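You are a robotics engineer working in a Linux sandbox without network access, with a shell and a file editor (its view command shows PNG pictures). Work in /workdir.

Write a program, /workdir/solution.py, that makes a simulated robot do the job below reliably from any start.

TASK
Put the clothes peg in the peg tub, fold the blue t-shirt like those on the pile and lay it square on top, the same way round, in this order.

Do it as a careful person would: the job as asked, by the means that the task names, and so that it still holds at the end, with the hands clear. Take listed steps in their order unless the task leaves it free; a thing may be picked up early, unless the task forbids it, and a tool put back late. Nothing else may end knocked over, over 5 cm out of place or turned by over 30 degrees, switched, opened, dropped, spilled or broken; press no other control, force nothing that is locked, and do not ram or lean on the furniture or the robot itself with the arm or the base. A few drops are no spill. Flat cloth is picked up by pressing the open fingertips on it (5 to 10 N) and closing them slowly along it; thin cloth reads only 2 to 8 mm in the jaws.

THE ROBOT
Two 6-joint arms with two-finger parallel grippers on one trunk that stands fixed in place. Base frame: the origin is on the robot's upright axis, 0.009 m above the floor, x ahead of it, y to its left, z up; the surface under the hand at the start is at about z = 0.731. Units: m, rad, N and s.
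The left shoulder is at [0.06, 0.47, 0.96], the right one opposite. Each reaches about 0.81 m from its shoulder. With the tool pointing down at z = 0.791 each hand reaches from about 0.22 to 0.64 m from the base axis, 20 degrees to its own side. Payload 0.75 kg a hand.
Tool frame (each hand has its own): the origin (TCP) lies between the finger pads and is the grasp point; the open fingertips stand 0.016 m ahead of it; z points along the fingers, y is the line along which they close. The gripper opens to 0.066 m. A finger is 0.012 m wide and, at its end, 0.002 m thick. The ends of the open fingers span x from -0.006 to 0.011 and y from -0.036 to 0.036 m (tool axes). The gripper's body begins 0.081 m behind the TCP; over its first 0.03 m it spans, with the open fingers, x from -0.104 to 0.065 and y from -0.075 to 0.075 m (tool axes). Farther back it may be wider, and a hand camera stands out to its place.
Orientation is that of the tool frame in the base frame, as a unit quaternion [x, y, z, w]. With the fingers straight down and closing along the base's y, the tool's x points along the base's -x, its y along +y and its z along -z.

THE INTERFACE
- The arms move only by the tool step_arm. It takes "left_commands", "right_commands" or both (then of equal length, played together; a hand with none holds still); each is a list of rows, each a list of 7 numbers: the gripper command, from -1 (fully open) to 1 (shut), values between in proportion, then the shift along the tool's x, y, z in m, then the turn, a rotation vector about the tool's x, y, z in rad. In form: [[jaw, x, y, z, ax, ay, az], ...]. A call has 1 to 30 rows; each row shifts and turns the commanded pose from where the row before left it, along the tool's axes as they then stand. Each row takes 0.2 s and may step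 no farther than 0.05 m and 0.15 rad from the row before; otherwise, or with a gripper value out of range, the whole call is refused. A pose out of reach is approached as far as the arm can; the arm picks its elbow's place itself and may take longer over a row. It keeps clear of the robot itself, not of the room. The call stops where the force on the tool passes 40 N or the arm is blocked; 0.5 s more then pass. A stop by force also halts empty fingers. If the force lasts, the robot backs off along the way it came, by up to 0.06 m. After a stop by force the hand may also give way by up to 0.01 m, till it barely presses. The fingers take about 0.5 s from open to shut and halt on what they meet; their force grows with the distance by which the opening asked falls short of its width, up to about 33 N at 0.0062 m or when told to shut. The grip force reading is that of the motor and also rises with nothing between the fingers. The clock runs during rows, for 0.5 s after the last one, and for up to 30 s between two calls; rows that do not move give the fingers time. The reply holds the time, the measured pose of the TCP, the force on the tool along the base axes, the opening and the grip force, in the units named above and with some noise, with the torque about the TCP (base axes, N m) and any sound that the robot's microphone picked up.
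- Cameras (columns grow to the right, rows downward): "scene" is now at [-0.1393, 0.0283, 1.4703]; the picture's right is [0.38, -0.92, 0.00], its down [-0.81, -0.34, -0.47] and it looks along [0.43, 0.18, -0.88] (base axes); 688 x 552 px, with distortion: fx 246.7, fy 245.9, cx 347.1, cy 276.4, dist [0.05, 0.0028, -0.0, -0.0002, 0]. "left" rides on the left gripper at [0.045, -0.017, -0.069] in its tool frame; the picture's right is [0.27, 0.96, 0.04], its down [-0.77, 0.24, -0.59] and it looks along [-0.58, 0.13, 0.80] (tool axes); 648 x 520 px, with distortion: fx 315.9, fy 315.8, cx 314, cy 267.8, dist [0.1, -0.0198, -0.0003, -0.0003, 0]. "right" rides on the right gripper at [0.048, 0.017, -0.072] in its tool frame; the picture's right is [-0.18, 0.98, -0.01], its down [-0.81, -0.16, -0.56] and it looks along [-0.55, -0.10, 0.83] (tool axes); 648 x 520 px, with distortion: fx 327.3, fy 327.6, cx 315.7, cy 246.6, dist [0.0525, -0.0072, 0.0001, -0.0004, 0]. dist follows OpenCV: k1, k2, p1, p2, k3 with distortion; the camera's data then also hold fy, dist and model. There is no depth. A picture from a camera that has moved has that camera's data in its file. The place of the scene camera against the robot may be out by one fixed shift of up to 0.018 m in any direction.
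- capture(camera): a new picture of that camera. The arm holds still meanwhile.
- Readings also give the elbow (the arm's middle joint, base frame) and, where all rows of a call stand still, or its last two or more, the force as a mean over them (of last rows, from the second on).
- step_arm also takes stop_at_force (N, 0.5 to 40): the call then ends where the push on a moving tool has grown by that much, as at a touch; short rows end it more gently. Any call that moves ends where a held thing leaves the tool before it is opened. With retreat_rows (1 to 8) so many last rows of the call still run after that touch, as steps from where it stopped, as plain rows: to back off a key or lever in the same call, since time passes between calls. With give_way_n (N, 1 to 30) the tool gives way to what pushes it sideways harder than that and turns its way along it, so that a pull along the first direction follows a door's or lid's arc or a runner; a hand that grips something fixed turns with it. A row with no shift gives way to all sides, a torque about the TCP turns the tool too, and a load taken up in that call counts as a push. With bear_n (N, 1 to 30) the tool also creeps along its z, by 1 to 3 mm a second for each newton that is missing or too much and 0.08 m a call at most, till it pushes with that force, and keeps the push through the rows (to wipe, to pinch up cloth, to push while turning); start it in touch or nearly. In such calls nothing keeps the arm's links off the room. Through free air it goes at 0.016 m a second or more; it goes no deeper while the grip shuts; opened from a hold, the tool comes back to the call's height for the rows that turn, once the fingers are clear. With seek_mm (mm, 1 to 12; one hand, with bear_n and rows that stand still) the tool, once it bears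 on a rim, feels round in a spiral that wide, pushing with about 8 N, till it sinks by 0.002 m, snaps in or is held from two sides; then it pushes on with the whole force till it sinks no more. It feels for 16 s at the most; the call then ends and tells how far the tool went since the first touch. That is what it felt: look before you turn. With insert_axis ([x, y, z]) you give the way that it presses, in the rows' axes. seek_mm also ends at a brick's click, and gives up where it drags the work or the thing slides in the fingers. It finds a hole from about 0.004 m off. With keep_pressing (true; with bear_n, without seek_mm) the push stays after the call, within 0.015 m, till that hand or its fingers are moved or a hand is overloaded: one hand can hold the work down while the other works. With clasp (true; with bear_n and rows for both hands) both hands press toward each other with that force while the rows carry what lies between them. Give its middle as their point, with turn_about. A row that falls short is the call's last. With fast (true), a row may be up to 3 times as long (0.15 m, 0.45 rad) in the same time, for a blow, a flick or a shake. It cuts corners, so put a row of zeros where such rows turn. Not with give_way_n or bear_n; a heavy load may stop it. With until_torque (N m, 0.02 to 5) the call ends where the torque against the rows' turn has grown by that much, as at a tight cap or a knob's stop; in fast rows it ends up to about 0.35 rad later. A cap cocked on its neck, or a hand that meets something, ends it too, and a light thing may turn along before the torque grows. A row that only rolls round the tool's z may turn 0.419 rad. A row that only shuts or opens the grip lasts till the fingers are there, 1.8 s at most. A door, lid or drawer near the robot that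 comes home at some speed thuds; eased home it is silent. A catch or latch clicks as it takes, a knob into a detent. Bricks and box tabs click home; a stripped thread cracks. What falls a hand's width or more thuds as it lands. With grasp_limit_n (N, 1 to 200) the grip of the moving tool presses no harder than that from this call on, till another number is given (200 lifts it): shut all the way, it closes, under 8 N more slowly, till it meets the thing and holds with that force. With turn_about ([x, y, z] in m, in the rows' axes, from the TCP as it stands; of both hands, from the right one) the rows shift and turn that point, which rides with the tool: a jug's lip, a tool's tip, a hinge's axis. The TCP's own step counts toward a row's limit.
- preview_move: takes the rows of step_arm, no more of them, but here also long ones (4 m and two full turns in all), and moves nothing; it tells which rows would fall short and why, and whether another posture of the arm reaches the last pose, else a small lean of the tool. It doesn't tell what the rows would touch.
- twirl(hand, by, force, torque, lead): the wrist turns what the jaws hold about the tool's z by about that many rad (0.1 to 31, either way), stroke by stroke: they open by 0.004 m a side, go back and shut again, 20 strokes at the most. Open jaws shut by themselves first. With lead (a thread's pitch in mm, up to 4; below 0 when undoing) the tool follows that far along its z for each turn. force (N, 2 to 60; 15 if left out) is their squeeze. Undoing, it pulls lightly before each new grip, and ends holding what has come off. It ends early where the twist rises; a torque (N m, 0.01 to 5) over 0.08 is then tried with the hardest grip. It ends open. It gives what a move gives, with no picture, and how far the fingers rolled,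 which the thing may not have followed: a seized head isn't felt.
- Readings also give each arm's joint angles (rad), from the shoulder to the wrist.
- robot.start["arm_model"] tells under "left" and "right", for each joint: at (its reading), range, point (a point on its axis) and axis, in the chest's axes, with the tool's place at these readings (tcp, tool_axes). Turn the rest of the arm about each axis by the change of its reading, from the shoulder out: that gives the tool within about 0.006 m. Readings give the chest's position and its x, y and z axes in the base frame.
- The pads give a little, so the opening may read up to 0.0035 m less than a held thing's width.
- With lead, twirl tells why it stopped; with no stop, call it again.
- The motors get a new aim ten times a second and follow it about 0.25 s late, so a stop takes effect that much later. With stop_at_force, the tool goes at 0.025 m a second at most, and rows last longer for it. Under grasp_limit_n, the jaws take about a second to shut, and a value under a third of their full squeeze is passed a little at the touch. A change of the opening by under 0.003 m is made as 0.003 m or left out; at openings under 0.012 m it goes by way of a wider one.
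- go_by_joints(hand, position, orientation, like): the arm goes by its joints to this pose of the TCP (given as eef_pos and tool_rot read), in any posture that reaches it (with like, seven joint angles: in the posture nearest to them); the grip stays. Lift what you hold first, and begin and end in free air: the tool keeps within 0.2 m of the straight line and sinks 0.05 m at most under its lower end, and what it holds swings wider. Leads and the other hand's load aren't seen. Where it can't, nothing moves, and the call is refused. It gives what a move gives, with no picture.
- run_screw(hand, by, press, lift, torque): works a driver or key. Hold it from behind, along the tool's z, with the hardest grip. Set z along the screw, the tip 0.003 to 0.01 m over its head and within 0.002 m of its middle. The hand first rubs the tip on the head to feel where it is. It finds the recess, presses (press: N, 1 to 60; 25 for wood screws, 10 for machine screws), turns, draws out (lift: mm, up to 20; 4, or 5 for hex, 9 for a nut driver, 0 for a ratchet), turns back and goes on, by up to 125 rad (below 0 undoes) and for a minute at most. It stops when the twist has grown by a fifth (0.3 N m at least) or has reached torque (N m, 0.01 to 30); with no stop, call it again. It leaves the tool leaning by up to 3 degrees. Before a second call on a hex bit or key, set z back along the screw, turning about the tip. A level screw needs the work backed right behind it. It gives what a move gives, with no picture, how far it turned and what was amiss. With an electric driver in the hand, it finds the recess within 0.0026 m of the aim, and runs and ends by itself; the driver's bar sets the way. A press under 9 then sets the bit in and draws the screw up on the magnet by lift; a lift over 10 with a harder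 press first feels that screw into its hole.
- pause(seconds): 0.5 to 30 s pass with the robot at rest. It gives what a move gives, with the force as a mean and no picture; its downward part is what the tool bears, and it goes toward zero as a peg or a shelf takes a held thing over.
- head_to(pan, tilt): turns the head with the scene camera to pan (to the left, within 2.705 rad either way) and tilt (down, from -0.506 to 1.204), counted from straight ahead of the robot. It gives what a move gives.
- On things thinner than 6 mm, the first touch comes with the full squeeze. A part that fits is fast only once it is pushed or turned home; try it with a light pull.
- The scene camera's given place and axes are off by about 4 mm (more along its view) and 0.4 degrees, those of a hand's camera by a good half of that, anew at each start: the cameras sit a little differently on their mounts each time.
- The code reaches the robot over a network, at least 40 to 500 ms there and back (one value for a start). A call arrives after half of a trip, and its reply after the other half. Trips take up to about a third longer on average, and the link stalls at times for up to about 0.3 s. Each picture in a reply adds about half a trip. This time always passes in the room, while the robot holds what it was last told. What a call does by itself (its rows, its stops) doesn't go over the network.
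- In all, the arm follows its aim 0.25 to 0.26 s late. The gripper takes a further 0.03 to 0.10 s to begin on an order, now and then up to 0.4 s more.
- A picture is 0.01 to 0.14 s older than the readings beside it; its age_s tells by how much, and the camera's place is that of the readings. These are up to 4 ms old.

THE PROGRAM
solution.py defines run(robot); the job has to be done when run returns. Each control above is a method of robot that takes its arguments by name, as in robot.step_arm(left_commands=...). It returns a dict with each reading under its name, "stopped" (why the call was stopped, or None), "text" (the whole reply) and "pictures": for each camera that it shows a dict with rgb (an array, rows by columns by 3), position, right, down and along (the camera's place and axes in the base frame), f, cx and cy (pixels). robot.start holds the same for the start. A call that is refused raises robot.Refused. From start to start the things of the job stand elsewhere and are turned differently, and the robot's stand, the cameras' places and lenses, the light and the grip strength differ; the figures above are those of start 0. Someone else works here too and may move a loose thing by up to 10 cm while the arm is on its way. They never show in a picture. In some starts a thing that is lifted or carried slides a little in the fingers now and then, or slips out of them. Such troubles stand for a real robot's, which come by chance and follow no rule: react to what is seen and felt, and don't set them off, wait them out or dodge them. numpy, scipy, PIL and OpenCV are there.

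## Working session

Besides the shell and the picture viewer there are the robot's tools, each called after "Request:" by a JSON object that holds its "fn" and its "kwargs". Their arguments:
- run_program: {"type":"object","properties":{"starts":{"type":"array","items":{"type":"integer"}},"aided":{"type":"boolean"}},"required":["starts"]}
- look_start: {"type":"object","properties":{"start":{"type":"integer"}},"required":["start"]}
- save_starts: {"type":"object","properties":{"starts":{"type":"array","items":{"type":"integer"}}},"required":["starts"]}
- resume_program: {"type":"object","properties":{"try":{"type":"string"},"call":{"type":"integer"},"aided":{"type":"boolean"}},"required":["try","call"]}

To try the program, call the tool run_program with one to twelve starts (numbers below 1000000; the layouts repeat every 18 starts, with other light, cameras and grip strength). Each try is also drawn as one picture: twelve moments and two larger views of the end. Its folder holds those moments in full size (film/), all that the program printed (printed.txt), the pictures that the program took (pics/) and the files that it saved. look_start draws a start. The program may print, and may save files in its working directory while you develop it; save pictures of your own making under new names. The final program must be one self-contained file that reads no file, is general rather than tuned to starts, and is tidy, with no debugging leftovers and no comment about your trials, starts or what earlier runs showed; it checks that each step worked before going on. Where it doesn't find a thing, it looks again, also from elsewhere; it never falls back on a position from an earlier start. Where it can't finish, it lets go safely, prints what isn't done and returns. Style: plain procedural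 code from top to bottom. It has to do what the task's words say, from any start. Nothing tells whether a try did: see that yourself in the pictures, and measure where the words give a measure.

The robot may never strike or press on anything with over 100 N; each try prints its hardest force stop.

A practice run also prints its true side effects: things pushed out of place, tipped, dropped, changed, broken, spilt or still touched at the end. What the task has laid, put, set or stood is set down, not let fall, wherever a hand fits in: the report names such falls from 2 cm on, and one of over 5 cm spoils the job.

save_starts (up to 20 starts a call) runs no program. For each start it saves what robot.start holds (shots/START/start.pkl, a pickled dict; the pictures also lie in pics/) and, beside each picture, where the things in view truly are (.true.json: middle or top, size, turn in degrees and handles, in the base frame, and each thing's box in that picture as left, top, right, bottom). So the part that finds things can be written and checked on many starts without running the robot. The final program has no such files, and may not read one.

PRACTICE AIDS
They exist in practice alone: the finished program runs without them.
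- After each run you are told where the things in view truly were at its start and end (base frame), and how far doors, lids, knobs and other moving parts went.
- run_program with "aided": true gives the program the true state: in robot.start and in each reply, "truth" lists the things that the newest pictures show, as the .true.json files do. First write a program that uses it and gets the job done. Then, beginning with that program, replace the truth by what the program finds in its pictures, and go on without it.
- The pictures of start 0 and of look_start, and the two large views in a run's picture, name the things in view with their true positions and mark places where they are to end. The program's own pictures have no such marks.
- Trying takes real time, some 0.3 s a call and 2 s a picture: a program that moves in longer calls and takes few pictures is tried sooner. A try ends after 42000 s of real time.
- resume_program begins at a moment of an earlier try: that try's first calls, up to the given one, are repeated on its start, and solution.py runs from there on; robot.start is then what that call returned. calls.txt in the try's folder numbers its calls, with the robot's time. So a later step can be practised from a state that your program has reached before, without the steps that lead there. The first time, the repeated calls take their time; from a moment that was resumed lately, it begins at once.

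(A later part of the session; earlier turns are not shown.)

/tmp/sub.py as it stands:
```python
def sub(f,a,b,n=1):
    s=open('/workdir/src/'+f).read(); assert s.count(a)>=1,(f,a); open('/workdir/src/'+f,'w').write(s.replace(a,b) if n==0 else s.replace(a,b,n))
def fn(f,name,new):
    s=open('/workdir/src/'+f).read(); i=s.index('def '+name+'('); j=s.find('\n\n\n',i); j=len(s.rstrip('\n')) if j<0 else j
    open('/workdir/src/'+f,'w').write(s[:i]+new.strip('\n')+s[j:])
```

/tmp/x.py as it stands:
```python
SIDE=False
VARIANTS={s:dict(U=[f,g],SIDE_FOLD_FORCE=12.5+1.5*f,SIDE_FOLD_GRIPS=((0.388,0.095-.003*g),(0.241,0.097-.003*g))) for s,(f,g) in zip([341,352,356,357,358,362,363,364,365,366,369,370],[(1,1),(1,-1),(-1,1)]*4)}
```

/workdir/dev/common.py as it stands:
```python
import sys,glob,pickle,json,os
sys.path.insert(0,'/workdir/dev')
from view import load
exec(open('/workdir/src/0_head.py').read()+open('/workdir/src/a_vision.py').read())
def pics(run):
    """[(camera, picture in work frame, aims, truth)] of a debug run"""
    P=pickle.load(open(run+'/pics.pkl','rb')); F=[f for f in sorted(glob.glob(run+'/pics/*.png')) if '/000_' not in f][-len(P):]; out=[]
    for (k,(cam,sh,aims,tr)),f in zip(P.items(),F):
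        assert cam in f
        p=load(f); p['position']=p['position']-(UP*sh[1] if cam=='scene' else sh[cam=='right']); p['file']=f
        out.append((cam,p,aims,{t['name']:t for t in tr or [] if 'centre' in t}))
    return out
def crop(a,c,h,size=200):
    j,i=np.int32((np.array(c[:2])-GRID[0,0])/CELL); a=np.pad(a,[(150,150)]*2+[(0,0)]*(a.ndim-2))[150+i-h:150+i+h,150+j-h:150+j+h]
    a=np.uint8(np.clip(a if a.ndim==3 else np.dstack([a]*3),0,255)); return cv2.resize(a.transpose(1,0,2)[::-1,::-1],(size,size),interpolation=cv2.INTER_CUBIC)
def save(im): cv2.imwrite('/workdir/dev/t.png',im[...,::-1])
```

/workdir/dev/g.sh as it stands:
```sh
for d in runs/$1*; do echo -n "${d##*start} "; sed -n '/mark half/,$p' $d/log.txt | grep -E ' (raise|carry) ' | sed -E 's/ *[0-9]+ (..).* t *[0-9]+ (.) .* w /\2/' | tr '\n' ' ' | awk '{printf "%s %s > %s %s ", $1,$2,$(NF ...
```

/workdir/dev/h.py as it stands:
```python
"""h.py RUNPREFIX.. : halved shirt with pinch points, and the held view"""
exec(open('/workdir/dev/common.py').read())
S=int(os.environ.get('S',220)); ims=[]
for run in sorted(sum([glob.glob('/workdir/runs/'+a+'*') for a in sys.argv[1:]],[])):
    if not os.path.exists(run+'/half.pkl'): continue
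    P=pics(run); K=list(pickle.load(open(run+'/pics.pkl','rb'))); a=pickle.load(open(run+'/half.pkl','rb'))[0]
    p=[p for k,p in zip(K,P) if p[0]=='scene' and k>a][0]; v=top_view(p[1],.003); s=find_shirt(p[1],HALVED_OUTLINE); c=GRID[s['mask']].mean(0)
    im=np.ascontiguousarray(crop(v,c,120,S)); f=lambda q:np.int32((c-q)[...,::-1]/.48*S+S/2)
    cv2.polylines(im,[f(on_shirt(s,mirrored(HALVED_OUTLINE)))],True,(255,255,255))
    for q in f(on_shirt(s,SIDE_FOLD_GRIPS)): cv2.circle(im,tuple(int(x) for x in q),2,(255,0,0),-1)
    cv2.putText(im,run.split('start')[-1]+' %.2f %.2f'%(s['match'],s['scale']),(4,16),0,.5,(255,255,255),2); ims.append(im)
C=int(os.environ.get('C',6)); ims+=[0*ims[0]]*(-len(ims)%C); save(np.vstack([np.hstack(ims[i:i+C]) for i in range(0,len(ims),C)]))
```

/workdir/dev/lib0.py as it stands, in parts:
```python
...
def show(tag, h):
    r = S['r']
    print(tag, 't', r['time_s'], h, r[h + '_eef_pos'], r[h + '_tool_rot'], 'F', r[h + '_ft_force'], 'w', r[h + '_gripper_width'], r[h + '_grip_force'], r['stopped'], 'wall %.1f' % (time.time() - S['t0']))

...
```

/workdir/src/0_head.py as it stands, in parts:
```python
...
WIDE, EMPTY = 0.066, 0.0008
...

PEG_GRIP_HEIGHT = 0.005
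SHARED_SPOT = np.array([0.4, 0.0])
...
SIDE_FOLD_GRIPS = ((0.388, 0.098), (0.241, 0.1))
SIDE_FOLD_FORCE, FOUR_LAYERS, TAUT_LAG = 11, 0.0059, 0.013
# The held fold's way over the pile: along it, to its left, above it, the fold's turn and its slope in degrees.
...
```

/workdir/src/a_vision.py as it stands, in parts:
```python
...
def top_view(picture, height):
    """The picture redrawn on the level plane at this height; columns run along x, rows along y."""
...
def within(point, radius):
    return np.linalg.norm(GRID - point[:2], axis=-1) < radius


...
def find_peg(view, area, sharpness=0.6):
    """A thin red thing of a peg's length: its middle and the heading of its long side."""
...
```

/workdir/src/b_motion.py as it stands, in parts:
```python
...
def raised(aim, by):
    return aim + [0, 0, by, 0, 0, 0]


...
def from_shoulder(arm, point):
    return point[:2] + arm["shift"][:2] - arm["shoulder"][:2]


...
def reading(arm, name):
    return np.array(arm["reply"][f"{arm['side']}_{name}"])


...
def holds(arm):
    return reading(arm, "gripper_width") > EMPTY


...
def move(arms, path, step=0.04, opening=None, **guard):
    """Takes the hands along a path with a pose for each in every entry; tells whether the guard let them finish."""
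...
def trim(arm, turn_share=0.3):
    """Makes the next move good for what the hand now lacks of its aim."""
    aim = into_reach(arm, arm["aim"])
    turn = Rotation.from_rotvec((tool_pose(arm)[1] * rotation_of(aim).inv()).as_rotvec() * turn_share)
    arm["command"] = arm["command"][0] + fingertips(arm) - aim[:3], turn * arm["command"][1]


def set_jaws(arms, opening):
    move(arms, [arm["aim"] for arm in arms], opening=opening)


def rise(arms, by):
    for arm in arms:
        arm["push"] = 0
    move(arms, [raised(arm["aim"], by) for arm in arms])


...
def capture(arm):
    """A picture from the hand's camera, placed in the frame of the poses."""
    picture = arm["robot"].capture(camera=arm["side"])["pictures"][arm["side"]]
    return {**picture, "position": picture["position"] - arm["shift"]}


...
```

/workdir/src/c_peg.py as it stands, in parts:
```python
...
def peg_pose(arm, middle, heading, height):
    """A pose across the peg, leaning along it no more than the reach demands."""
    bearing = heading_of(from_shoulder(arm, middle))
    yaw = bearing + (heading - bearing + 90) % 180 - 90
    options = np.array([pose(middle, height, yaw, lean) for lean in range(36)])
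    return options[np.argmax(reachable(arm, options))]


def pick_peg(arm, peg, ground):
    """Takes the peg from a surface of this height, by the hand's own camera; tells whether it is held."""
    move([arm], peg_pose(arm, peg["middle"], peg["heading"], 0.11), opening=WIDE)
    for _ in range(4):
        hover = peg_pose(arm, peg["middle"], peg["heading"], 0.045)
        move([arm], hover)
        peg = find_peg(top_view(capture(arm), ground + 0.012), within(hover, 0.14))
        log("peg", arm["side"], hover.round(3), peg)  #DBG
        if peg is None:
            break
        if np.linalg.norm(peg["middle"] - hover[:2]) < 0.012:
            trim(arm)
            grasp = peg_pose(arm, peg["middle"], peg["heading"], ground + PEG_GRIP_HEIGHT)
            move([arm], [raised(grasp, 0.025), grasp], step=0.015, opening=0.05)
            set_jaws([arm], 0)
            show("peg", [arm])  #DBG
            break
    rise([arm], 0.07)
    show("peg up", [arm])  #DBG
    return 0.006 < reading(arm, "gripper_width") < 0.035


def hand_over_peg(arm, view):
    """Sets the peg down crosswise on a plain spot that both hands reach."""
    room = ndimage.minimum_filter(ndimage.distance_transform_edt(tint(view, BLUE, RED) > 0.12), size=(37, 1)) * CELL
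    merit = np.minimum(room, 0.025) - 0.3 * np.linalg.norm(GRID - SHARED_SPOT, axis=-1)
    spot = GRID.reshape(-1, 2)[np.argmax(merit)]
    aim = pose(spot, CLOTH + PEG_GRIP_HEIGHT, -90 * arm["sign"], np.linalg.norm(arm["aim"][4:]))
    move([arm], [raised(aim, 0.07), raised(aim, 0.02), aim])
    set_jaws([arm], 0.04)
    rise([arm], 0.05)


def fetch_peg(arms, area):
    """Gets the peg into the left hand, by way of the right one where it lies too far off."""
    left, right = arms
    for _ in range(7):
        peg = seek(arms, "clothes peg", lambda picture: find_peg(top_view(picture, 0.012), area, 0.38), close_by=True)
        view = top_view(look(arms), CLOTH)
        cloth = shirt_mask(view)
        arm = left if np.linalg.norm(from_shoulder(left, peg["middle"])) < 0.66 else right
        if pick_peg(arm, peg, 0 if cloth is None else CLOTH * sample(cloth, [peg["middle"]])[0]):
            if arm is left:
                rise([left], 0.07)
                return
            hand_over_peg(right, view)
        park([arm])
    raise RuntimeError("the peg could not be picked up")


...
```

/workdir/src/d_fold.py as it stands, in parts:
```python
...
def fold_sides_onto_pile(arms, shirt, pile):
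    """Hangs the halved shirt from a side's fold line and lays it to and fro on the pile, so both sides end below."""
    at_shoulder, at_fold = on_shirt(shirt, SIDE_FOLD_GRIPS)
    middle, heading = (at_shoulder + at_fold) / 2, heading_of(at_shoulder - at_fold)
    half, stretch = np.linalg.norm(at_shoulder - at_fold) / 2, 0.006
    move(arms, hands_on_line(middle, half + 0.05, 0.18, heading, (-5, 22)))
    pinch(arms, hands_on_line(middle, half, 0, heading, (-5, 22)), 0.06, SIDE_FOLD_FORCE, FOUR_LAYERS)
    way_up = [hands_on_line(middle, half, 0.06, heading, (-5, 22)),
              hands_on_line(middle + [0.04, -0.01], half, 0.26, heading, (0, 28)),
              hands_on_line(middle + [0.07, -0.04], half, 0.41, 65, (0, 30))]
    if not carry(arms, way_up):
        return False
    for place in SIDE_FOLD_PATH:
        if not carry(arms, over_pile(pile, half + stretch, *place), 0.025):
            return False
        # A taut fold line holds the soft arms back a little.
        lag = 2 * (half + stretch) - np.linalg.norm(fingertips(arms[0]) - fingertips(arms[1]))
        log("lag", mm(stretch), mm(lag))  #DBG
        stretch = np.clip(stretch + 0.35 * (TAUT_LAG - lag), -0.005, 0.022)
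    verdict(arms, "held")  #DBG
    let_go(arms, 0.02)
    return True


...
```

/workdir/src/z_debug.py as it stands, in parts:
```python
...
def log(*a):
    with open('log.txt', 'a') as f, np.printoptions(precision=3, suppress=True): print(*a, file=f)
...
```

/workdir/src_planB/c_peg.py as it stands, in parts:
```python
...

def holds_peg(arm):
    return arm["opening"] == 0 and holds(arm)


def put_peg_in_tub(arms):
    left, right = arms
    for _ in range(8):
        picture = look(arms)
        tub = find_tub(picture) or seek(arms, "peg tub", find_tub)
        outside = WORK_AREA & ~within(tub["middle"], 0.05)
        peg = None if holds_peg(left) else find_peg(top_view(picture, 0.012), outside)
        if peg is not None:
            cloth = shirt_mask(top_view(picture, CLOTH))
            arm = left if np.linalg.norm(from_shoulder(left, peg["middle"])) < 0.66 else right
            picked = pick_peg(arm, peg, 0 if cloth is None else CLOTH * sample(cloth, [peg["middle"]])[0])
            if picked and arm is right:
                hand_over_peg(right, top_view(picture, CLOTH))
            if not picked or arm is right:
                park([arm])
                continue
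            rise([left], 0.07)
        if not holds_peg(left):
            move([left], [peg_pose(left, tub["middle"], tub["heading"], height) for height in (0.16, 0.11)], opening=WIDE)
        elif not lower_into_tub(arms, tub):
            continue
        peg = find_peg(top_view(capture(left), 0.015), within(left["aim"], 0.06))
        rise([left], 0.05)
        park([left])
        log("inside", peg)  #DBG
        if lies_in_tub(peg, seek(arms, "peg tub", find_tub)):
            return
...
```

```bash
cd /workdir; cat > /tmp/ed.py <<'EOF'
exec(open('/workdir/dev/sub.py').read())
fn('c_peg','pick_peg','''def holds_peg(arm):
    return 0.006 < reading(arm, "gripper_width") < 0.035


def pick_peg(arm, peg, ground):
    """Takes the peg from a surface of this height, by the hand's own camera; tells whether it is held."""
    move([arm], peg_pose(arm, peg["middle"], peg["heading"], 0.11), opening=WIDE)
    for _ in range(4):
        hover = peg_pose(arm, peg["middle"], peg["heading"], 0.045)
        move([arm], hover)
        peg = find_peg(top_view(capture(arm), ground + 0.012), within(hover, 0.14))
        log("peg", arm["side"], hover.round(3), peg)  #DBG
        if peg is None:
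            break
        if np.linalg.norm(peg["middle"] - hover[:2]) < 0.012:
            grasp = peg_pose(arm, peg["middle"], peg["heading"], ground + PEG_GRIP_HEIGHT)
            descend(arm, grasp, opening=0.05)
            set_jaws([arm], 0)
            show("peg", [arm])  #DBG
            if holds_peg(arm):
                rise([arm], 0.07)
            if holds_peg(arm):
                return True
            if holds(arm):
                move([arm], grasp)
            set_jaws([arm], 0.05)
            break
    rise([arm], 0.07)
    return False
''')
sub('b_motion','''def rise(arms, by):''','''def descend(arm, aim, opening=None):
    """Comes down on a pose, making good the hand's error just before it."""
    move([arm], [raised(aim, 0.03), raised(aim, 0.016)], opening=opening)
    trim(arm)
    move([arm], aim, step=0.01)


def rise(arms, by):''')
sub('c_peg','''    move([arm], [raised(aim, 0.07), raised(aim, 0.02), aim])
''','''    move([arm], raised(aim, 0.07))
    descend(arm, aim)
''')
sub('c_peg','''        arm = left if np.linalg.norm(from_shoulder(left, peg["middle"])) < 0.66 else right
''','''        from_left, from_right = (np.linalg.norm(from_shoulder(arm, peg["middle"])) for arm in arms)
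        arm = left if from_left < max(PEG_REACH, from_right) else right
''')
sub('0_head','PEG_GRIP_HEIGHT = 0.005','PEG_GRIP_HEIGHT, PEG_REACH = 0.005, 0.66')
sub('0_head','SIDE_FOLD_FORCE, FOUR','PINCH_LEANS, CARRY_LEANS = (-5, 22), (0, 28)\nSIDE_FOLD_FORCE, FOUR')
sub('d_fold','(-5, 22)','PINCH_LEANS',0); sub('d_fold','(0, 28)','CARRY_LEANS',0); sub('d_fold','(0, 30)','CARRY_LEANS',0)
EOF
cat dev/sub.py; python3 /tmp/ed.py; grep -n "LEANS" src/*.py; sed -n '/mark half/,/mark laid/p' runs/031_start358/log.txt | cut -c1-140; cat /tmp/e.py
```

```text
def sub(f,a,b,n=1):
    s=open('/workdir/src/'+f).read(); assert s.count(a)>=1,(f,a); open('/workdir/src/'+f,'w').write(s.replace(a,b) if n==0 else s.replace(a,b,n))
def fn(f,name,new):
    s=open('/workdir/src/'+f).read(); i=s.index('def '+name+'('); j=s.find('\n\n\n',i); j=len(s.rstrip('\n')) if j<0 else j
    open('/workdir/src/'+f,'w').write(s[:i]+new.strip('\n')+s[j:])
mark half 130 t 138.1 wall 642
halved [0.408 0.259] 89.07 1.0 0.6 {'match': 0.9368174076080322, 'middle': array([ 0.418, -0.086]), 'heading': 17, 'scale': (1, 1)} [array([
137 press  t228 l [304, 219, 2] e [-5, 5, -3] ln5 Fz 14.7 mx-0.11 w 60.0 7/0.1 11/0.1 15/0.2
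140 press  t231 r [304, 66, 4] e [0, -1, -3] ln22 Fz 11.7 mx0.10 w 59.6 14/-0.9 11/-0.8 11/-0.3
141 close  t237 l [307, 217, 2] e [-2, 3, -3] ln5 Fz 10.0 mx-0.01 w 6.4
141 close  t237 r [305, 67, 4] e [0, -1, -2] ln22 Fz 9.2 mx0.04 w 6.8
142 raise  t238 l [307, 216, 23] e [-2, 2, -4] ln5 Fz -2.0 mx0.03 w 6.4
142 raise  t238 r [304, 66, 20] e [-1, -1, -8] ln22 Fz -1.5 mx0.04 w 6.8
143 carry  t241 l [408, 166, 411] e [0, -1, 1] ln5 Fz -2.0 mx-0.00 w 6.4
143 carry  t241 r [348, 35, 406] e [3, 0, -4] ln33 Fz -1.5 mx-0.04 w 6.4
144 carry  t244 l [447, 5, 405] e [-2, -2, -1] ln36 Fz 1.2 mx-0.05 w 6.4
144 carry  t244 r [304, -47, 413] e [3, 1, -3] ln28 Fz 1.2 mx-0.09 w 6.4
lag 6 6
145 carry  t245 l [453, -11, 355] e [-3, -3, 0] ln32 Fz -3.8 mx0.05 w 6.4
145 carry  t245 r [306, -63, 364] e [3, 0, -3] ln28 Fz 0.4 mx-0.01 w 6.4
lag 8 8
146 carry  t247 l [503, -93, 260] e [-6, -4, 0] ln44 Fz -0.5 mx-0.04 w 6.4
146 carry  t247 r [356, -148, 270] e [3, 0, -2] ln28 Fz -0.4 mx-0.00 w 6.4
lag 10 9
147 carry  t249 l [534, -172, 198] e [-6, -5, 2] ln68 Fz 1.0 mx-0.08 w 6.4
147 carry  t249 r [388, -230, 229] e [1, 1, -3] ln28 Fz -0.8 mx-0.01 w 6.4
lag 11 10
148 carry  t250 l [505, -106, 164] e [-8, -8, -5] ln40 Fz -0.8 mx0.02 w 6.4
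148 carry  t250 r [358, -158, 194] e [3, 1, -1] ln28 Fz -0.6 mx-0.00 w 6.4
lag 13 13
149 carry  t252 l [482, -49, 115] e [-7, -9, 4] ln20 Fz 1.1 mx0.06 w 6.4
149 carry  t252 r [330, -97, 127] e [4, 0, 0] ln28 Fz 0.5 mx0.03 w 6.4
lag 13 13
150 carry  t253 l [473, -13, 72] e [-5, -10, 5] ln10 Fz -0.3 mx0.03 w 6.4
150 carry  t253 r [320, -59, 68] e [5, 0, 1] ln28 Fz 1.1 mx0.09 w 6.4
lag 13 13
TRUE held [[-113, -89], [106, -102], [121, 37], [-118, 57]] neck [109, -11] own [[79, 18], [74, -15], [24, 21], [-3, -48]] top 57
TRUE laid [[-113, -90], [106, -102], [87, 81], [-113, 67]] neck [105, -12] own [[73, 19], [71, -16], [22, 23], [-4, -49]] top 46
mark laid 154 t 259.5 wall 1101
def put_peg_in_tub(arms):
    t=look_into_tub(arms, seek(arms,'t',find_tub)); print(t); hand_over_peg(arms[1], top_view(look(arms), CLOTH)); print(arms[1]['aim']); park(arms); lower_into_tub(arms,*t[:2]); park(arms)Traceback (most recent call last):
  File "/tmp/ed.py", line 2, in <module>
    fn('c_peg','pick_peg','''def holds_peg(arm):
    ~~^^^^^^^^^^^^^^^^^^^^^^^^^^^^^^^^^^^^^^^^^^
        return 0.006 < reading(arm, "gripper_width") < 0.035
        ^^^^^^^^^^^^^^^^^^^^^^^^^^^^^^^^^^^^^^^^^^^^^^^^^^^^
    ...<26 lines>...
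        return False
        ^^^^^^^^^^^^
    ''')
    ^^^^
  File "<string>", line 4, in fn
FileNotFoundError: [Errno 2] No such file or directory: '/workdir/src/c_peg'
```

```bash
cd /workdir; sed -i "s#'/workdir/src/'+f#'/workdir/src/'+f.removesuffix('.py')+'.py'#g" dev/sub.py; python3 /tmp/ed.py; grep -c "LEANS" src/d_fold.py
cat > dev/xl.py <<'EOF'
def PATH(near=.231, hang=0, rev=12, a0=0.0, ar=.015, h=.173, y=-.121, back=(.141,.078), end=.059, first=.06, fin=-.005):
    e=fin+(near-.241)/2
    return dict(SIDE_FOLD_GRIPS=((.388,.098),(near,.1)),
      SIDE_FOLD_PATH=((e+a0,first+.015,.37,3,hang),(e+a0,first,.32,3,hang),(e+(a0+ar)/2,-.035,.225,4,(2*hang+rev)/3),(e+ar,y,h,6,rev),(e+ar/2,-.046,back[0],4,.75*rev),(e,.02,back[1],2,.4*rev),(e,end,.026,2,0)))
def skip_peg(arms): pass
EOF
cat dev/xl.py > /tmp/x.py; cat >> /tmp/x.py <<'EOF'
SIDE=False; STOP='laid'
D=[(1,1,1),(1,-1,-1),(-1,1,-1),(-1,-1,1),(1,1,-1),(1,-1,1),(-1,1,1),(-1,-1,-1),(1,1,1),(1,-1,-1),(-1,1,-1),(-1,-1,1)]
VARIANTS={s:dict(U=list(u),PINCH_LEANS=(-5,28+5*u[0]),CARRY_LEANS=(0,26),SIDE_FOLD_FORCE=13,**PATH(a0=.008+.008*u[1],rev=9+3*u[2])) for s,u in zip(range(371,383),D)}
for s in list(VARIANTS)[3:]: VARIANTS[s]['put_peg_in_tub']=skip_peg
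EOF
cat /tmp/e.py /tmp/x.py > /tmp/y.py; python3 dev/b.py /tmp/y.py; python3 dev/dry.py runs/019_start121 | tail -3 | cut -c1-200; python3 dev/b.py /tmp/x.py
```

```text
6
FAILED the pile could not be slid to its place
end wall 19
```

Request:
{"fn": "run_program", "kwargs": {"starts": [371,372,373,374,375,376,377,378,379,380,381,382], "aided": true}}

```text
start 371: the program ran to its end; ended at 244 s after 157 calls; force stops 0; side effects: tee pile was pushed out of place; picture: runs/032_start371/film.png
truly, at the start (base frame, m): clothes peg middle [0.557, -0.247, 0.756], turned -19.0 degrees; peg tub top [0.514, 0.291, 0.752], turned -111.0 degrees; blue t-shirt middle [0.417, -0.033, 0.751], its own corners (two of the hem, then the upper outer ends) [[0.638, -0.214, 0.75], [0.568, -0.014, 0.775], [0.324, 0.23, 0.751], [0.287, -0.273, 0.75]], the middle of its top edge [0.218, -0.015, 0.75], 99% lying open; oil bottle middle [0.366, 0.344, 0.804], turned -129.0 degrees; vinegar bottle middle [0.442, 0.38, 0.804], turned -94.0 degrees; peg tub middle [0.514, 0.291, 0.769], turned -111.0 degrees; folded yellow t-shirt middle [0.383, -0.418, 0.779], turned -74.0 degrees; shaker cap middle [0.251, 0.384, 0.758], turned -48.0 degrees; folded white t-shirt middle [0.381, -0.414, 0.758], turned -76.0 degrees; red cap middle [0.514, 0.405, 0.759], turned -51.0 degrees; shaker cap middle [0.292, 0.463, 0.758], turned -94.0 degrees
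truly, at the end (base frame, m): clothes peg middle [0.52, 0.292, 0.76], turned 162.0 degrees; peg tub top [0.515, 0.291, 0.752], turned -111.0 degrees; blue t-shirt middle [0.353, -0.106, 0.803], its own corners (two of the hem, then the upper outer ends) [[0.423, -0.076, 0.794], [0.437, -0.156, 0.794], [0.431, -0.089, 0.793], [0.386, -0.127, 0.8]], the middle of its top edge [0.469, -0.113, 0.787], 31% lying open; vinegar bottle middle [0.442, 0.38, 0.804], turned -94.0 degrees; red cap middle [0.514, 0.405, 0.759], turned -51.0 degrees; peg tub middle [0.515, 0.291, 0.769], turned -111.0 degrees

start 372: the program ran to its end; ended at 260 s after 151 calls; force stops 0; side effects: tee pile was pushed out of place; picture: runs/032_start372/film.png
truly, at the start (base frame, m): clothes peg middle [0.462, -0.138, 0.746], turned 12.0 degrees; peg tub top [0.472, 0.372, 0.742], turned -57.0 degrees; blue t-shirt middle [0.41, 0.064, 0.74], its own corners (two of the hem, then the upper outer ends) [[0.65, -0.091, 0.74], [0.634, 0.242, 0.74], [0.284, 0.311, 0.741], [0.308, -0.193, 0.741]], the middle of its top edge [0.208, 0.055, 0.74], 100% lying open; peg tub middle [0.472, 0.372, 0.759], turned -57.0 degrees; vinegar bottle middle [0.427, 0.47, 0.788], turned -69.0 degrees; oil bottle middle [0.323, 0.46, 0.788], turned -103.0 degrees; folded yellow t-shirt middle [0.421, -0.323, 0.769], turned -84.0 degrees; folded white t-shirt middle [0.421, -0.318, 0.748], turned -87.0 degrees; red cap middle [0.464, 0.592, 0.748], turned -126.0 degrees; cruet stand middle [0.321, 0.615, 0.805], turned -97.0 degrees; pepper shaker middle [0.213, 0.609, 0.763], turned -72.0 degrees
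truly, at the end (base frame, m): clothes peg middle [0.474, 0.375, 0.75], turned -145.0 degrees; peg tub top [0.473, 0.372, 0.742], turned -58.0 degrees; blue t-shirt middle [0.363, -0.09, 0.789], its own corners (two of the hem, then the upper outer ends) [[0.451, -0.043, 0.781], [0.41, -0.115, 0.783], [0.369, -0.079, 0.781], [0.399, -0.107, 0.783]], the middle of its top edge [0.49, -0.082, 0.781], 34% lying open; oil bottle middle [0.323, 0.46, 0.788], turned -103.0 degrees; vinegar bottle middle [0.427, 0.47, 0.788], turned -69.0 degrees; cruet stand middle [0.321, 0.615, 0.805], turned -97.0 degrees; red cap middle [0.464, 0.592, 0.748], turned -126.0 degrees; peg tub middle [0.473, 0.372, 0.759], turned -58.0 degrees; green cap middle [0.468, 0.702, 0.748], turned -85.0 degrees; cruet leaflet middle [0.69, 0.719, 0.863], turned -87.0 degrees

start 373: the program ran to its end; ended at 257 s after 146 calls; force stops 0; side effects: tee pile was pushed out of place; picture: runs/032_start373/film.png
truly, at the start (base frame, m): clothes peg middle [0.55, -0.177, 0.745], turned 5.0 degrees; peg tub top [0.456, 0.373, 0.741], turned -84.0 degrees; blue t-shirt middle [0.416, 0.059, 0.74], its own corners (two of the hem, then the upper outer ends) [[0.646, -0.106, 0.739], [0.584, 0.095, 0.75], [0.311, 0.314, 0.738], [0.298, -0.189, 0.74]], the middle of its top edge [0.214, 0.065, 0.739], 100% lying open; peg tub middle [0.456, 0.373, 0.758], turned -84.0 degrees; oil bottle middle [0.356, 0.449, 0.787], turned -129.0 degrees; vinegar bottle middle [0.454, 0.49, 0.787], turned -81.0 degrees; folded yellow t-shirt middle [0.339, -0.333, 0.768], turned -94.0 degrees; folded white t-shirt middle [0.338, -0.333, 0.747], turned -97.0 degrees; shaker cap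 middle [0.241, 0.462, 0.746], turned -35.0 degrees; shaker cap middle [0.239, 0.55, 0.746], turned -109.0 degrees
truly, at the end (base frame, m): clothes peg middle [0.45, 0.376, 0.75], turned -171.0 degrees; peg tub top [0.457, 0.372, 0.741], turned -84.0 degrees; blue t-shirt middle [0.38, -0.126, 0.793], its own corners (two of the hem, then the upper outer ends) [[0.467, -0.062, 0.78], [0.469, -0.173, 0.792], [0.463, -0.106, 0.78], [0.397, -0.127, 0.784]], the middle of its top edge [0.495, -0.125, 0.784], 31% lying open; oil bottle middle [0.356, 0.449, 0.787], turned -129.0 degrees; vinegar bottle middle [0.454, 0.49, 0.787], turned -81.0 degrees; cruet stand middle [0.372, 0.607, 0.803], turned -91.0 degrees; peg tub middle [0.457, 0.372, 0.758], turned -84.0 degrees; green cap middle [0.462, 0.702, 0.747], turned -144.0 degrees; cruet leaflet middle [0.731, 0.699, 0.873], turned -91.0 degrees; folded yellow t-shirt middle [0.378, -0.123, 0.768], turned -97.0 degrees; folded white t-shirt middle [0.374, -0.128, 0.747], turned -97.0 degrees

start 374: the program ran to its end; ended at 206 s after 121 calls; force stops 0; side effects: tee pile was pushed out of place; picture: runs/032_start374/film.png
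truly, at the start (base frame, m): clothes peg middle [0.481, -0.272, 0.752], turned -9.0 degrees; peg tub top [0.555, 0.27, 0.747], turned -105.0 degrees; blue t-shirt middle [0.423, -0.048, 0.747], its own corners (two of the hem, then the upper outer ends) [[0.635, -0.234, 0.745], [0.67, 0.098, 0.745], [0.299, 0.167, 0.745], [0.28, -0.279, 0.746]], the middle of its top edge [0.228, -0.018, 0.745], 98% lying open; oil bottle middle [0.366, 0.331, 0.798], turned -41.0 degrees; folded yellow t-shirt middle [0.315, -0.41, 0.775], turned -106.0 degrees; folded white t-shirt middle [0.313, -0.411, 0.753], turned -108.0 degrees; shaker cap middle [0.289, 0.361, 0.753], turned -102.0 degrees; peg tub middle [0.555, 0.27, 0.763], turned -105.0 degrees; vinegar bottle middle [0.528, 0.374, 0.798], turned -111.0 degrees; shaker cap middle [0.314, 0.466, 0.753], turned -110.0 degrees
truly, at the end (base frame, m): clothes peg middle [0.502, -0.26, 0.752], turned -48.0 degrees; blue t-shirt middle [0.373, -0.104, 0.799], its own corners (two of the hem, then the upper outer ends) [[0.464, -0.078, 0.787], [0.442, -0.13, 0.787], [0.423, -0.078, 0.786], [0.405, -0.132, 0.802]], the middle of its top edge [0.492, -0.12, 0.787], 30% lying open

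start 375: the program ran to its end; ended at 190 s after 113 calls; force stops 0; side effects: tee pile was pushed out of place; picture: runs/032_start375/film.png
truly, at the start (base frame, m): clothes peg middle [0.478, -0.207, 0.741], turned -40.0 degrees; peg tub top [0.655, 0.264, 0.737], turned -119.0 degrees; blue t-shirt middle [0.417, 0.033, 0.737], its own corners (two of the hem, then the upper outer ends) [[0.633, -0.156, 0.735], [0.662, 0.176, 0.736], [0.323, 0.289, 0.735], [0.266, -0.108, 0.759]], the middle of its top edge [0.216, 0.044, 0.735], 100% lying open; oil bottle middle [0.345, 0.395, 0.789], turned -69.0 degrees; vinegar bottle middle [0.493, 0.453, 0.789], turned -141.0 degrees; peg tub middle [0.655, 0.264, 0.753], turned -119.0 degrees; shaker cap middle [0.245, 0.452, 0.743], turned -61.0 degrees; folded yellow t-shirt middle [0.344, -0.365, 0.765], turned -91.0 degrees; folded white t-shirt middle [0.345, -0.361, 0.743], turned -94.0 degrees; shaker cap middle [0.294, 0.525, 0.743], turned -95.0 degrees
truly, at the end (base frame, m): clothes peg middle [0.485, -0.203, 0.741], turned -56.0 degrees; blue t-shirt middle [0.362, -0.111, 0.789], its own corners (two of the hem, then the upper outer ends) [[0.442, -0.079, 0.78], [0.451, -0.149, 0.786], [0.45, -0.084, 0.777], [0.377, -0.116, 0.791]], the middle of its top edge [0.477, -0.134, 0.777], 30% lying open

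start 376: the program ran to its end; ended at 178 s after 104 calls; force stops 0; side effects: tee pile was pushed out of place; picture: runs/032_start376/film.png
truly, at the start (base frame, m): clothes peg middle [0.557, -0.142, 0.741], turned 7.0 degrees; peg tub top [0.534, 0.378, 0.737], turned -54.0 degrees; blue t-shirt middle [0.433, 0.049, 0.735], its own corners (two of the hem, then the upper outer ends) [[0.668, -0.113, 0.735], [0.541, 0.128, 0.751], [0.319, 0.301, 0.735], [0.321, -0.203, 0.736]], the middle of its top edge [0.233, 0.049, 0.735], 100% lying open; oil bottle middle [0.33, 0.399, 0.785], turned -108.0 degrees; peg tub middle [0.534, 0.378, 0.754], turned -54.0 degrees; vinegar bottle middle [0.465, 0.475, 0.785], turned -64.0 degrees; folded yellow t-shirt middle [0.451, -0.335, 0.764], turned -85.0 degrees; shaker cap middle [0.258, 0.444, 0.742], turned -117.0 degrees; folded white t-shirt middle [0.451, -0.329, 0.743], turned -88.0 degrees; red cap middle [0.532, 0.517, 0.743], turned -55.0 degrees; shaker cap middle [0.227, 0.545, 0.742], turned -36.0 degrees; cruet stand middle [0.379, 0.61, 0.803], turned -75.0 degrees
truly, at the end (base frame, m): clothes peg middle [0.567, -0.114, 0.741], turned -49.0 degrees; blue t-shirt middle [0.418, -0.081, 0.789], its own corners (two of the hem, then the upper outer ends) [[0.487, -0.046, 0.776], [0.502, -0.077, 0.779], [0.449, -0.03, 0.775], [0.457, -0.11, 0.786]], the middle of its top edge [0.533, -0.054, 0.776], 28% lying open

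start 377: the program ran to its end; ended at 210 s after 137 calls; force stops 0; side effects: tee pile was pushed out of place; picture: runs/032_start377/film.png
truly, at the start (base frame, m): clothes peg middle [0.574, -0.193, 0.755], turned 0.0 degrees; peg tub top [0.531, 0.345, 0.751], turned -101.0 degrees; blue t-shirt middle [0.429, 0.012, 0.75], its own corners (two of the hem, then the upper outer ends) [[0.668, -0.145, 0.748], [0.533, 0.052, 0.758], [0.312, 0.266, 0.749], [0.323, -0.239, 0.749]], the middle of its top edge [0.23, 0.011, 0.748], 98% lying open; vinegar bottle middle [0.422, 0.408, 0.799], turned -111.0 degrees; peg tub middle [0.531, 0.345, 0.767], turned -101.0 degrees; oil bottle middle [0.334, 0.398, 0.799], turned -66.0 degrees; red cap middle [0.541, 0.479, 0.757], turned -115.0 degrees; shaker cap middle [0.244, 0.393, 0.756], turned -78.0 degrees; cruet stand middle [0.383, 0.575, 0.817], turned -99.0 degrees; green cap middle [0.499, 0.601, 0.757], turned -127.0 degrees; shaker cap middle [0.228, 0.489, 0.756], turned -98.0 degrees; folded yellow t-shirt middle [0.441, -0.367, 0.778], turned -84.0 degrees; pepper shaker middle [0.234, 0.597, 0.773], turned -39.0 degrees; folded white t-shirt middle [0.441, -0.362, 0.757], turned -87.0 degrees; salt shaker middle [0.289, 0.646, 0.773], turned -130.0 degrees
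truly, at the end (base frame, m): clothes peg middle [0.575, -0.192, 0.755], turned -1.0 degrees; blue t-shirt middle [0.401, -0.085, 0.801], its own corners (two of the hem, then the upper outer ends) [[0.485, -0.04, 0.79], [0.477, -0.096, 0.792], [0.442, -0.042, 0.789], [0.416, -0.11, 0.801]], the middle of its top edge [0.519, -0.075, 0.79], 30% lying open

start 378: the program ran to its end; ended at 188 s after 106 calls; force stops 0; side effects: tee pile was pushed out of place; picture: runs/032_start378/film.png
truly, at the start (base frame, m): clothes peg middle [0.473, -0.148, 0.739], turned -20.0 degrees; peg tub top [0.525, 0.372, 0.735], turned -113.0 degrees; blue t-shirt middle [0.422, 0.097, 0.734], its own corners (two of the hem, then the upper outer ends) [[0.66, -0.057, 0.733], [0.641, 0.274, 0.733], [0.289, 0.337, 0.733], [0.39, -0.059, 0.757]], the middle of its top edge [0.221, 0.079, 0.733], 100% lying open; folded yellow t-shirt middle [0.413, -0.313, 0.762], turned -79.0 degrees; folded white t-shirt middle [0.412, -0.306, 0.741], turned -82.0 degrees; vinegar bottle middle [0.403, 0.491, 0.787], turned -99.0 degrees; oil bottle middle [0.29, 0.473, 0.787], turned -74.0 degrees; peg tub middle [0.525, 0.372, 0.752], turned -113.0 degrees; shaker cap middle [0.227, 0.518, 0.741], turned -61.0 degrees; red cap middle [0.48, 0.6, 0.742], turned -106.0 degrees
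truly, at the end (base frame, m): clothes peg middle [0.513, -0.086, 0.739], turned -62.0 degrees; blue t-shirt middle [0.386, -0.094, 0.787], its own corners (two of the hem, then the upper outer ends) [[0.462, -0.058, 0.779], [0.465, -0.09, 0.779], [0.456, -0.052, 0.774], [0.393, -0.119, 0.794]], the middle of its top edge [0.5, -0.093, 0.773], 29% lying open

start 379: the program ran to its end; ended at 167 s after 102 calls; force stops 0; side effects: tee pile was pushed out of place; picture: runs/032_start379/film.png
truly, at the start (base frame, m): clothes peg middle [0.644, -0.111, 0.742], turned 12.0 degrees; peg tub top [0.457, 0.377, 0.737], turned -50.0 degrees; blue t-shirt middle [0.414, 0.082, 0.736], its own corners (two of the hem, then the upper outer ends) [[0.658, -0.051, 0.735], [0.618, 0.278, 0.735], [0.378, 0.163, 0.748], [0.321, -0.174, 0.735]], the middle of its top edge [0.213, 0.07, 0.735], 95% lying open; peg tub middle [0.457, 0.377, 0.752], turned -50.0 degrees; vinegar bottle middle [0.372, 0.475, 0.786], turned -89.0 degrees; folded yellow t-shirt middle [0.395, -0.312, 0.764], turned -77.0 degrees; oil bottle middle [0.283, 0.422, 0.786], turned -77.0 degrees; folded white t-shirt middle [0.394, -0.304, 0.743], turned -79.0 degrees; red cap middle [0.425, 0.536, 0.744], turned -118.0 degrees; green cap middle [0.441, 0.643, 0.744], turned -104.0 degrees; cruet stand middle [0.3, 0.626, 0.804], turned -84.0 degrees
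truly, at the end (base frame, m): clothes peg middle [0.644, -0.111, 0.742], turned 12.0 degrees; blue t-shirt middle [0.335, -0.097, 0.789], its own corners (two of the hem, then the upper outer ends) [[0.408, -0.049, 0.782], [0.418, -0.099, 0.782], [0.393, -0.062, 0.775], [0.347, -0.111, 0.783]], the middle of its top edge [0.454, -0.093, 0.776], 29% lying open

start 380: the program ran to its end; ended at 57 s after 35 calls; force stops 0; side effects: none; picture: runs/032_start380/film.png
truly, at the start (base frame, m): clothes peg middle [0.546, -0.133, 0.743], turned 3.0 degrees; peg tub top [0.541, 0.366, 0.739], turned -102.0 degrees; blue t-shirt middle [0.437, 0.065, 0.737], its own corners (two of the hem, then the upper outer ends) [[0.673, -0.096, 0.737], [0.666, 0.237, 0.737], [0.318, 0.315, 0.738], [0.328, -0.189, 0.738]], the middle of its top edge [0.235, 0.061, 0.737], 100% lying open; peg tub middle [0.541, 0.366, 0.754], turned -102.0 degrees; oil bottle middle [0.385, 0.476, 0.79], turned -104.0 degrees; vinegar bottle middle [0.465, 0.481, 0.79], turned -73.0 degrees; shaker cap middle [0.246, 0.43, 0.745], turned -131.0 degrees; folded yellow t-shirt middle [0.37, -0.349, 0.766], turned -97.0 degrees; folded white t-shirt middle [0.368, -0.351, 0.745], turned -100.0 degrees; red cap middle [0.538, 0.557, 0.746], turned -97.0 degrees; cruet stand middle [0.378, 0.609, 0.809], turned -89.0 degrees; shaker cap middle [0.224, 0.555, 0.745], turned -72.0 degrees
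truly, at the end (base frame, m): clothes peg middle [0.546, -0.133, 0.743], turned 3.0 degrees; blue t-shirt middle [0.438, 0.066, 0.737], its own corners (two of the hem, then the upper outer ends) [[0.672, -0.096, 0.737], [0.667, 0.236, 0.739], [0.318, 0.315, 0.739], [0.327, -0.186, 0.738]], the middle of its top edge [0.237, 0.063, 0.737], 100% lying open; folded yellow t-shirt middle [0.37, -0.349, 0.766], turned -97.0 degrees; folded white t-shirt middle [0.368, -0.351, 0.745], turned -100.0 degrees
Not done: folding the t-shirt neatly onto the pile (the pile was not found).

start 381: the program ran to its end; ended at 181 s after 105 calls; force stops 0; side effects: tee pile was pushed out of place; picture: runs/032_start381/film.png
truly, at the start (base frame, m): clothes peg middle [0.485, -0.141, 0.743], turned -14.0 degrees; peg tub top [0.563, 0.371, 0.739], turned -56.0 degrees; blue t-shirt middle [0.428, 0.075, 0.739], its own corners (two of the hem, then the upper outer ends) [[0.664, -0.081, 0.737], [0.643, 0.25, 0.737], [0.29, 0.312, 0.737], [0.368, -0.065, 0.763]], the middle of its top edge [0.224, 0.053, 0.737], 94% lying open; oil bottle middle [0.339, 0.437, 0.786], turned -117.0 degrees; vinegar bottle middle [0.426, 0.437, 0.786], turned -137.0 degrees; peg tub middle [0.563, 0.371, 0.755], turned -56.0 degrees; folded yellow t-shirt middle [0.405, -0.332, 0.766], turned -72.0 degrees; folded white t-shirt middle [0.403, -0.323, 0.745], turned -75.0 degrees; shaker cap middle [0.233, 0.454, 0.744], turned -75.0 degrees; shaker cap middle [0.237, 0.524, 0.744], turned -95.0 degrees
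truly, at the end (base frame, m): clothes peg middle [0.494, -0.127, 0.743], turned -47.0 degrees; blue t-shirt middle [0.36, -0.096, 0.789], its own corners (two of the hem, then the upper outer ends) [[0.442, -0.031, 0.778], [0.472, -0.147, 0.776], [0.436, -0.092, 0.778], [0.388, -0.099, 0.784]], the middle of its top edge [0.465, -0.068, 0.778], 30% lying open

start 382: the program ran to its end; ended at 181 s after 114 calls; force stops 0; side effects: tee pile was pushed out of place; picture: runs/032_start382/film.png
truly, at the start (base frame, m): clothes peg middle [0.592, -0.2, 0.746], turned -7.0 degrees; peg tub top [0.566, 0.3, 0.742], turned -87.0 degrees; blue t-shirt middle [0.417, 0.041, 0.741], its own corners (two of the hem, then the upper outer ends) [[0.644, -0.13, 0.74], [0.652, 0.202, 0.741], [0.308, 0.265, 0.746], [0.295, -0.207, 0.741]], the middle of its top edge [0.215, 0.048, 0.74], 100% lying open; shaker cap middle [0.25, 0.414, 0.747], turned -47.0 degrees; vinegar bottle middle [0.375, 0.447, 0.788], turned -32.0 degrees; oil bottle middle [0.304, 0.463, 0.788], turned -53.0 degrees; peg tub middle [0.566, 0.3, 0.758], turned -87.0 degrees; folded yellow t-shirt middle [0.379, -0.334, 0.77], turned -100.0 degrees
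truly, at the end (base frame, m): clothes peg middle [0.592, -0.2, 0.746], turned -7.0 degrees; blue t-shirt middle [0.367, -0.078, 0.794], its own corners (two of the hem, then the upper outer ends) [[0.484, -0.029, 0.782], [0.418, -0.094, 0.782], [0.353, -0.071, 0.781], [0.379, -0.093, 0.791]], the middle of its top edge [0.481, -0.09, 0.782], 30% lying open
```

```bash
cd /workdir; python3 dev/m.py 032; bash dev/g.sh 032; grep -c '!' runs/032*/log.txt | tr '\n' ' '; cp dev/t.png /tmp/m.png; ls runs/032_start380/pics
```

```text
371 R [ -81 -100 -110] L [ 93  98 101] N [ -93  -99 -107] F [116 110 115] pr [-22 -12] fill 87 top 45 neck [119, 0] +++
372 R [-100 -105 -102] L [121 118 104] N [-141 -135 -125] F [ 99 107 112] pr [-48  18] fill 86 top 41 neck [98, -2] +--
373 R [ -90  -98 -104] L [97 94 93] N [ -98 -105 -108] F [133 113 130] pr [-30 -17] fill 87 top 56 neck [116, 12] -+-
374 R [-105 -111 -113] L [84 86 85] N [-112 -105 -104] F [102 101 107] pr [-32 -16] fill 92 top 55 neck [110, -13] --+
375 R [ -80  -98 -108] L [93 92 83] N [-101 -102 -110] F [125 126 125] pr [-21 -27] fill 87 top 43 neck [110, 24] ++-
376 R [-77 -89 -92] L [92 95 99] N [ -96 -107 -119] F [111 111 109] pr [-26  -6] fill 88 top 58 neck [109, 0] +-+
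377 R [ -84  -95 -104] L [105 100  92] N [-115 -109 -100] F [107 102 108] pr [-35  -5] fill 91 top 38 neck [108, -9] -++
378 R [ -78  -96 -106] L [88 89 85] N [ -99 -100  -99] F [120 119 114] pr [-12 -21] fill 91 top 42 neck [113, -11] ---
379 R [-88 -91 -97] L [94 93 84] N [-110 -110 -109] F [116 116 116] pr [-37 -29] fill 94 top 43 neck [109, -18] +++
/workdir/runs/032_start380 no lay
381 R [ -78  -94 -101] L [ 93 111 119] N [-86 -96 -99] F [120 118 114] pr [-11  11] fill 88 top 39 neck [112, 24] -+-
382 R [-111 -103  -76] L [130 116  94] N [-130 -131 -119] F [ 74  97 117] pr [-33  -9] fill 82 top 48 neck [88, -6] --+
mean [ -88  -98 -101   99   99   94 -107 -109 -109  111  111  115  -28  -10
   88   46] 
sd   [11  6 10 13 10 11 16 12  8 15  8  7 10 14  3  7]
371 l5.9 r6.9 > l7.3 r6.6 6/3 9/5 12/12 13/18 11/10 12/9 13/12 
372 l6.7 r5.0 > l6.4 r4.8 6/3 10/1 14/8 16/8 17/9 19/9 20/10 
373 l6.6 r6.7 > l6.3 r6.1 6/5 9/7 11/11 11/18 10/9 11/9 12/11 
374 l6.6 r6.6 > l6.3 r5.3 6/8 8/9 9/15 9/20 6/10 7/8 9/10 
375 l6.7 r6.3 > l6.5 r4.4 6/2 10/4 13/8 14/11 15/13 15/13 15/12 
376 l7.0 r7.0 > l7.0 r7.0 6/6 8/7 11/9 12/8 14/11 14/12 15/13 
377 l6.5 r4.6 > l6.2 r6.5 6/7 8/8 10/14 10/21 7/9 8/6 11/7 
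378 l7.0 r6.0 > l6.7 r4.5 6/8 8/8 9/10 10/12 11/12 11/11 12/12 
379 l6.2 r7.0 > l6.2 r6.7 6/16 5/12 5/14 5/17 4/14 4/12 4/12 
380 
381 l5.9 r6.6 > l6.6 r6.6 6/0 10/4 14/9 15/14 14/11 15/11 16/13 
382 l6.3 r4.6 > l5.9 r4.0 6/9 8/7 9/8 11/11 12/14 12/13 12/11 
runs/032_start371/log.txt:0 runs/032_start372/log.txt:0 runs/032_start373/log.txt:0 runs/032_start374/log.txt:0 runs/032_start375/log.txt:0 runs/032_start376/log.txt:0 runs/032_start377/log.txt:0 runs/032_start378/log.txt:0 runs/032_start379/log.txt:0 runs/032_start380/log.txt:2 runs/032_start381/log.txt:0 runs/032_start382/log.txt:0 000_left.json
000_left.png
000_right.json
000_right.png
000_scene.json
000_scene.png
003_scene.json
003_scene.png
005_right.json
005_right.png
014_scene.json
014_scene.png
016_left.json
016_left.png
024_scene.json
024_scene.png
028_scene.json
028_scene.png
033_scene.json
033_scene.png
040_scene.json
040_scene.png
042_scene.json
042_scene.png
```

View /workdir/dev/t.png

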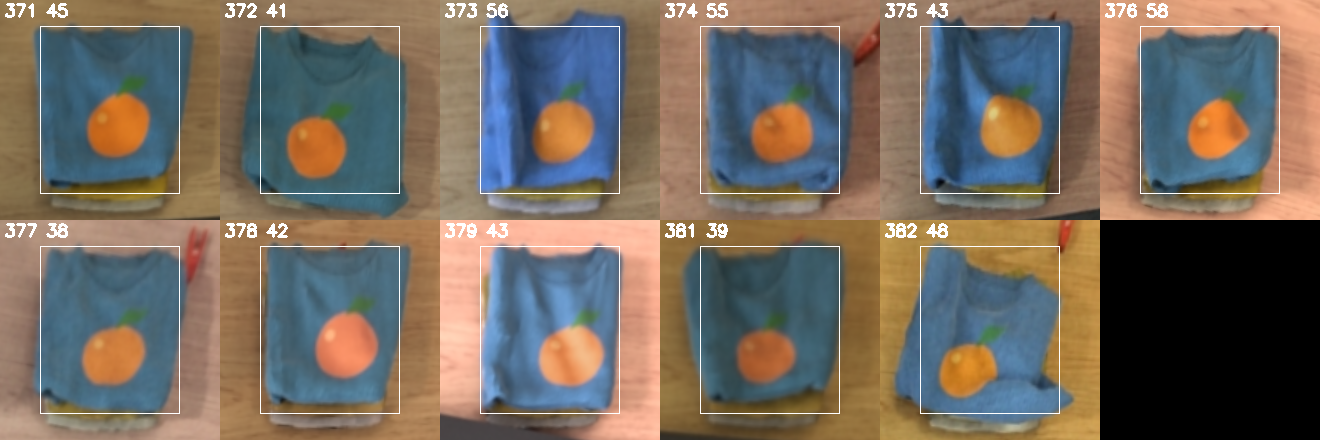

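```bash
cd /workdir
for s in 372 382 377 375 378; do echo == $s; sed -n '/mark half/,$p' runs/032_start$s/log.txt | grep -E '(press|close|raise) .* r ' | cut -c5-120; done; S=260 python3 dev/h.py 032; python3 -c "
import cv2,numpy as np
a=cv2.imread('dev/t.png'); b=cv2.imread('runs/032_start380/pics/024_scene.png')[100:460,300:660]; a[-260:,-260:]=cv2.resize(b,(260,260),interpolation=cv2.INTER_AREA); cv2.imwrite('dev/t.png',a)"
```

```text
== 372
press  t207 r [303, 47, 5] e [-2, -2, -2] ln33 Fz 13.0 mx-0.12 w 59.4 12/-0.7 10/0.4 13/0.5 13/0.3
close  t212 r [309, 46, 5] e [3, -2, -2] ln33 Fz 11.6 mx-0.01 w 6.2
raise  t214 r [305, 45, 23] e [0, -3, -5] ln33 Fz -1.3 mx0.08 w 5.0
press  t218 r [306, 46, 4] e [1, -3, -3] ln33 Fz 12.4 mx-0.04 w 59.6 10/-0.6 13/0.2
close  t221 r [307, 46, 4] e [2, -3, -2] ln33 Fz 7.8 mx0.10 w 4.5
raise  t222 r [305, 49, 28] e [0, 1, 0] ln33 Fz -1.1 mx-0.01 w 4.2
press  t227 r [303, 46, 4] e [-2, -3, -3] ln33 Fz 12.6 mx-0.03 w 59.9 12/-0.7 15/0.8 14/0.1
close  t232 r [311, 46, 5] e [6, -2, -2] ln33 Fz 9.5 mx0.12 w 6.7
raise  t234 r [307, 49, 28] e [2, 1, -1] ln33 Fz -1.8 mx0.05 w 6.4
== 382
press  t132 r [304, 43, 6] e [-2, 2, -2] ln23 Fz 12.5 mx-0.09 w 59.4 17/0.9 12/0.4
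close  t134 r [307, 44, 6] e [1, 3, -2] ln23 Fz 9.7 mx-0.00 w 4.6
raise  t136 r [306, 45, 27] e [0, 3, -3] ln23 Fz -1.5 mx0.06 w 4.6
press  t140 r [304, 37, 6] e [-2, -4, -1] ln23 Fz 11.1 mx-0.16 w 59.4 14/-0.9 13/-0.6 10/0.5 12/0.3
close  t146 r [307, 38, 6] e [1, -4, 0] ln23 Fz 10.4 mx0.06 w 6.6
raise  t147 r [303, 37, 22] e [-3, -5, -6] ln23 Fz -2.4 mx0.01 w 5.9
press  t151 r [305, 38, 5] e [-1, -4, -2] ln23 Fz 11.9 mx0.09 w 60.1 13/-0.8 15/0.6 13/-0.2
close  t156 r [310, 39, 6] e [4, -3, 0] ln23 Fz 9.3 mx0.10 w 5.9
raise  t158 r [306, 42, 28] e [0, 1, 0] ln23 Fz -1.5 mx-0.01 w 4.3
== 377
press  t171 r [306, 58, 6] e [0, 0, 1] ln23 Fz 14.3 mx-0.08 w 59.9 13/-0.8 11/-0.6 10/0.8 10/-0.1 13/0.1
close  t177 r [305, 61, 6] e [0, 3, 1] ln23 Fz 11.5 mx-0.07 w 6.5
raise  t178 r [304, 60, 21] e [-2, 2, -6] ln23 Fz -0.9 mx0.02 w 4.6
press  t180 r [301, 56, 6] e [-4, -2, -2] ln23 Fz 10.8 mx-0.06 w 59.7 12/0.2
close  t186 r [302, 56, 6] e [-4, -2, -2] ln23 Fz 9.4 mx-0.04 w 6.7
raise  t187 r [302, 57, 27] e [-3, -1, -3] ln23 Fz -1.5 mx0.04 w 6.7
== 375
press  t157 r [301, 37, 9] e [-2, 3, 1] ln33 Fz 11.7 mx-0.04 w 60.0 15/0.9 12/0.7 11/0.1
close  t163 r [304, 38, 9] e [1, 3, 1] ln33 Fz 10.8 mx0.03 w 6.8
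raise  t164 r [304, 39, 29] e [1, 4, -1] ln33 Fz -2.6 mx0.03 w 6.3
== 378
press  t155 r [301, 45, 5] e [-2, -2, 0] ln23 Fz 13.6 mx-0.18 w 60.0 14/-0.9 14/-0.5 10/0.7 10/0.0 14/0.3
close  t161 r [304, 47, 5] e [1, 0, 0] ln23 Fz 11.8 mx0.02 w 6.7
raise  t162 r [302, 47, 22] e [0, 0, -5] ln23 Fz -1.4 mx0.02 w 6.0
```

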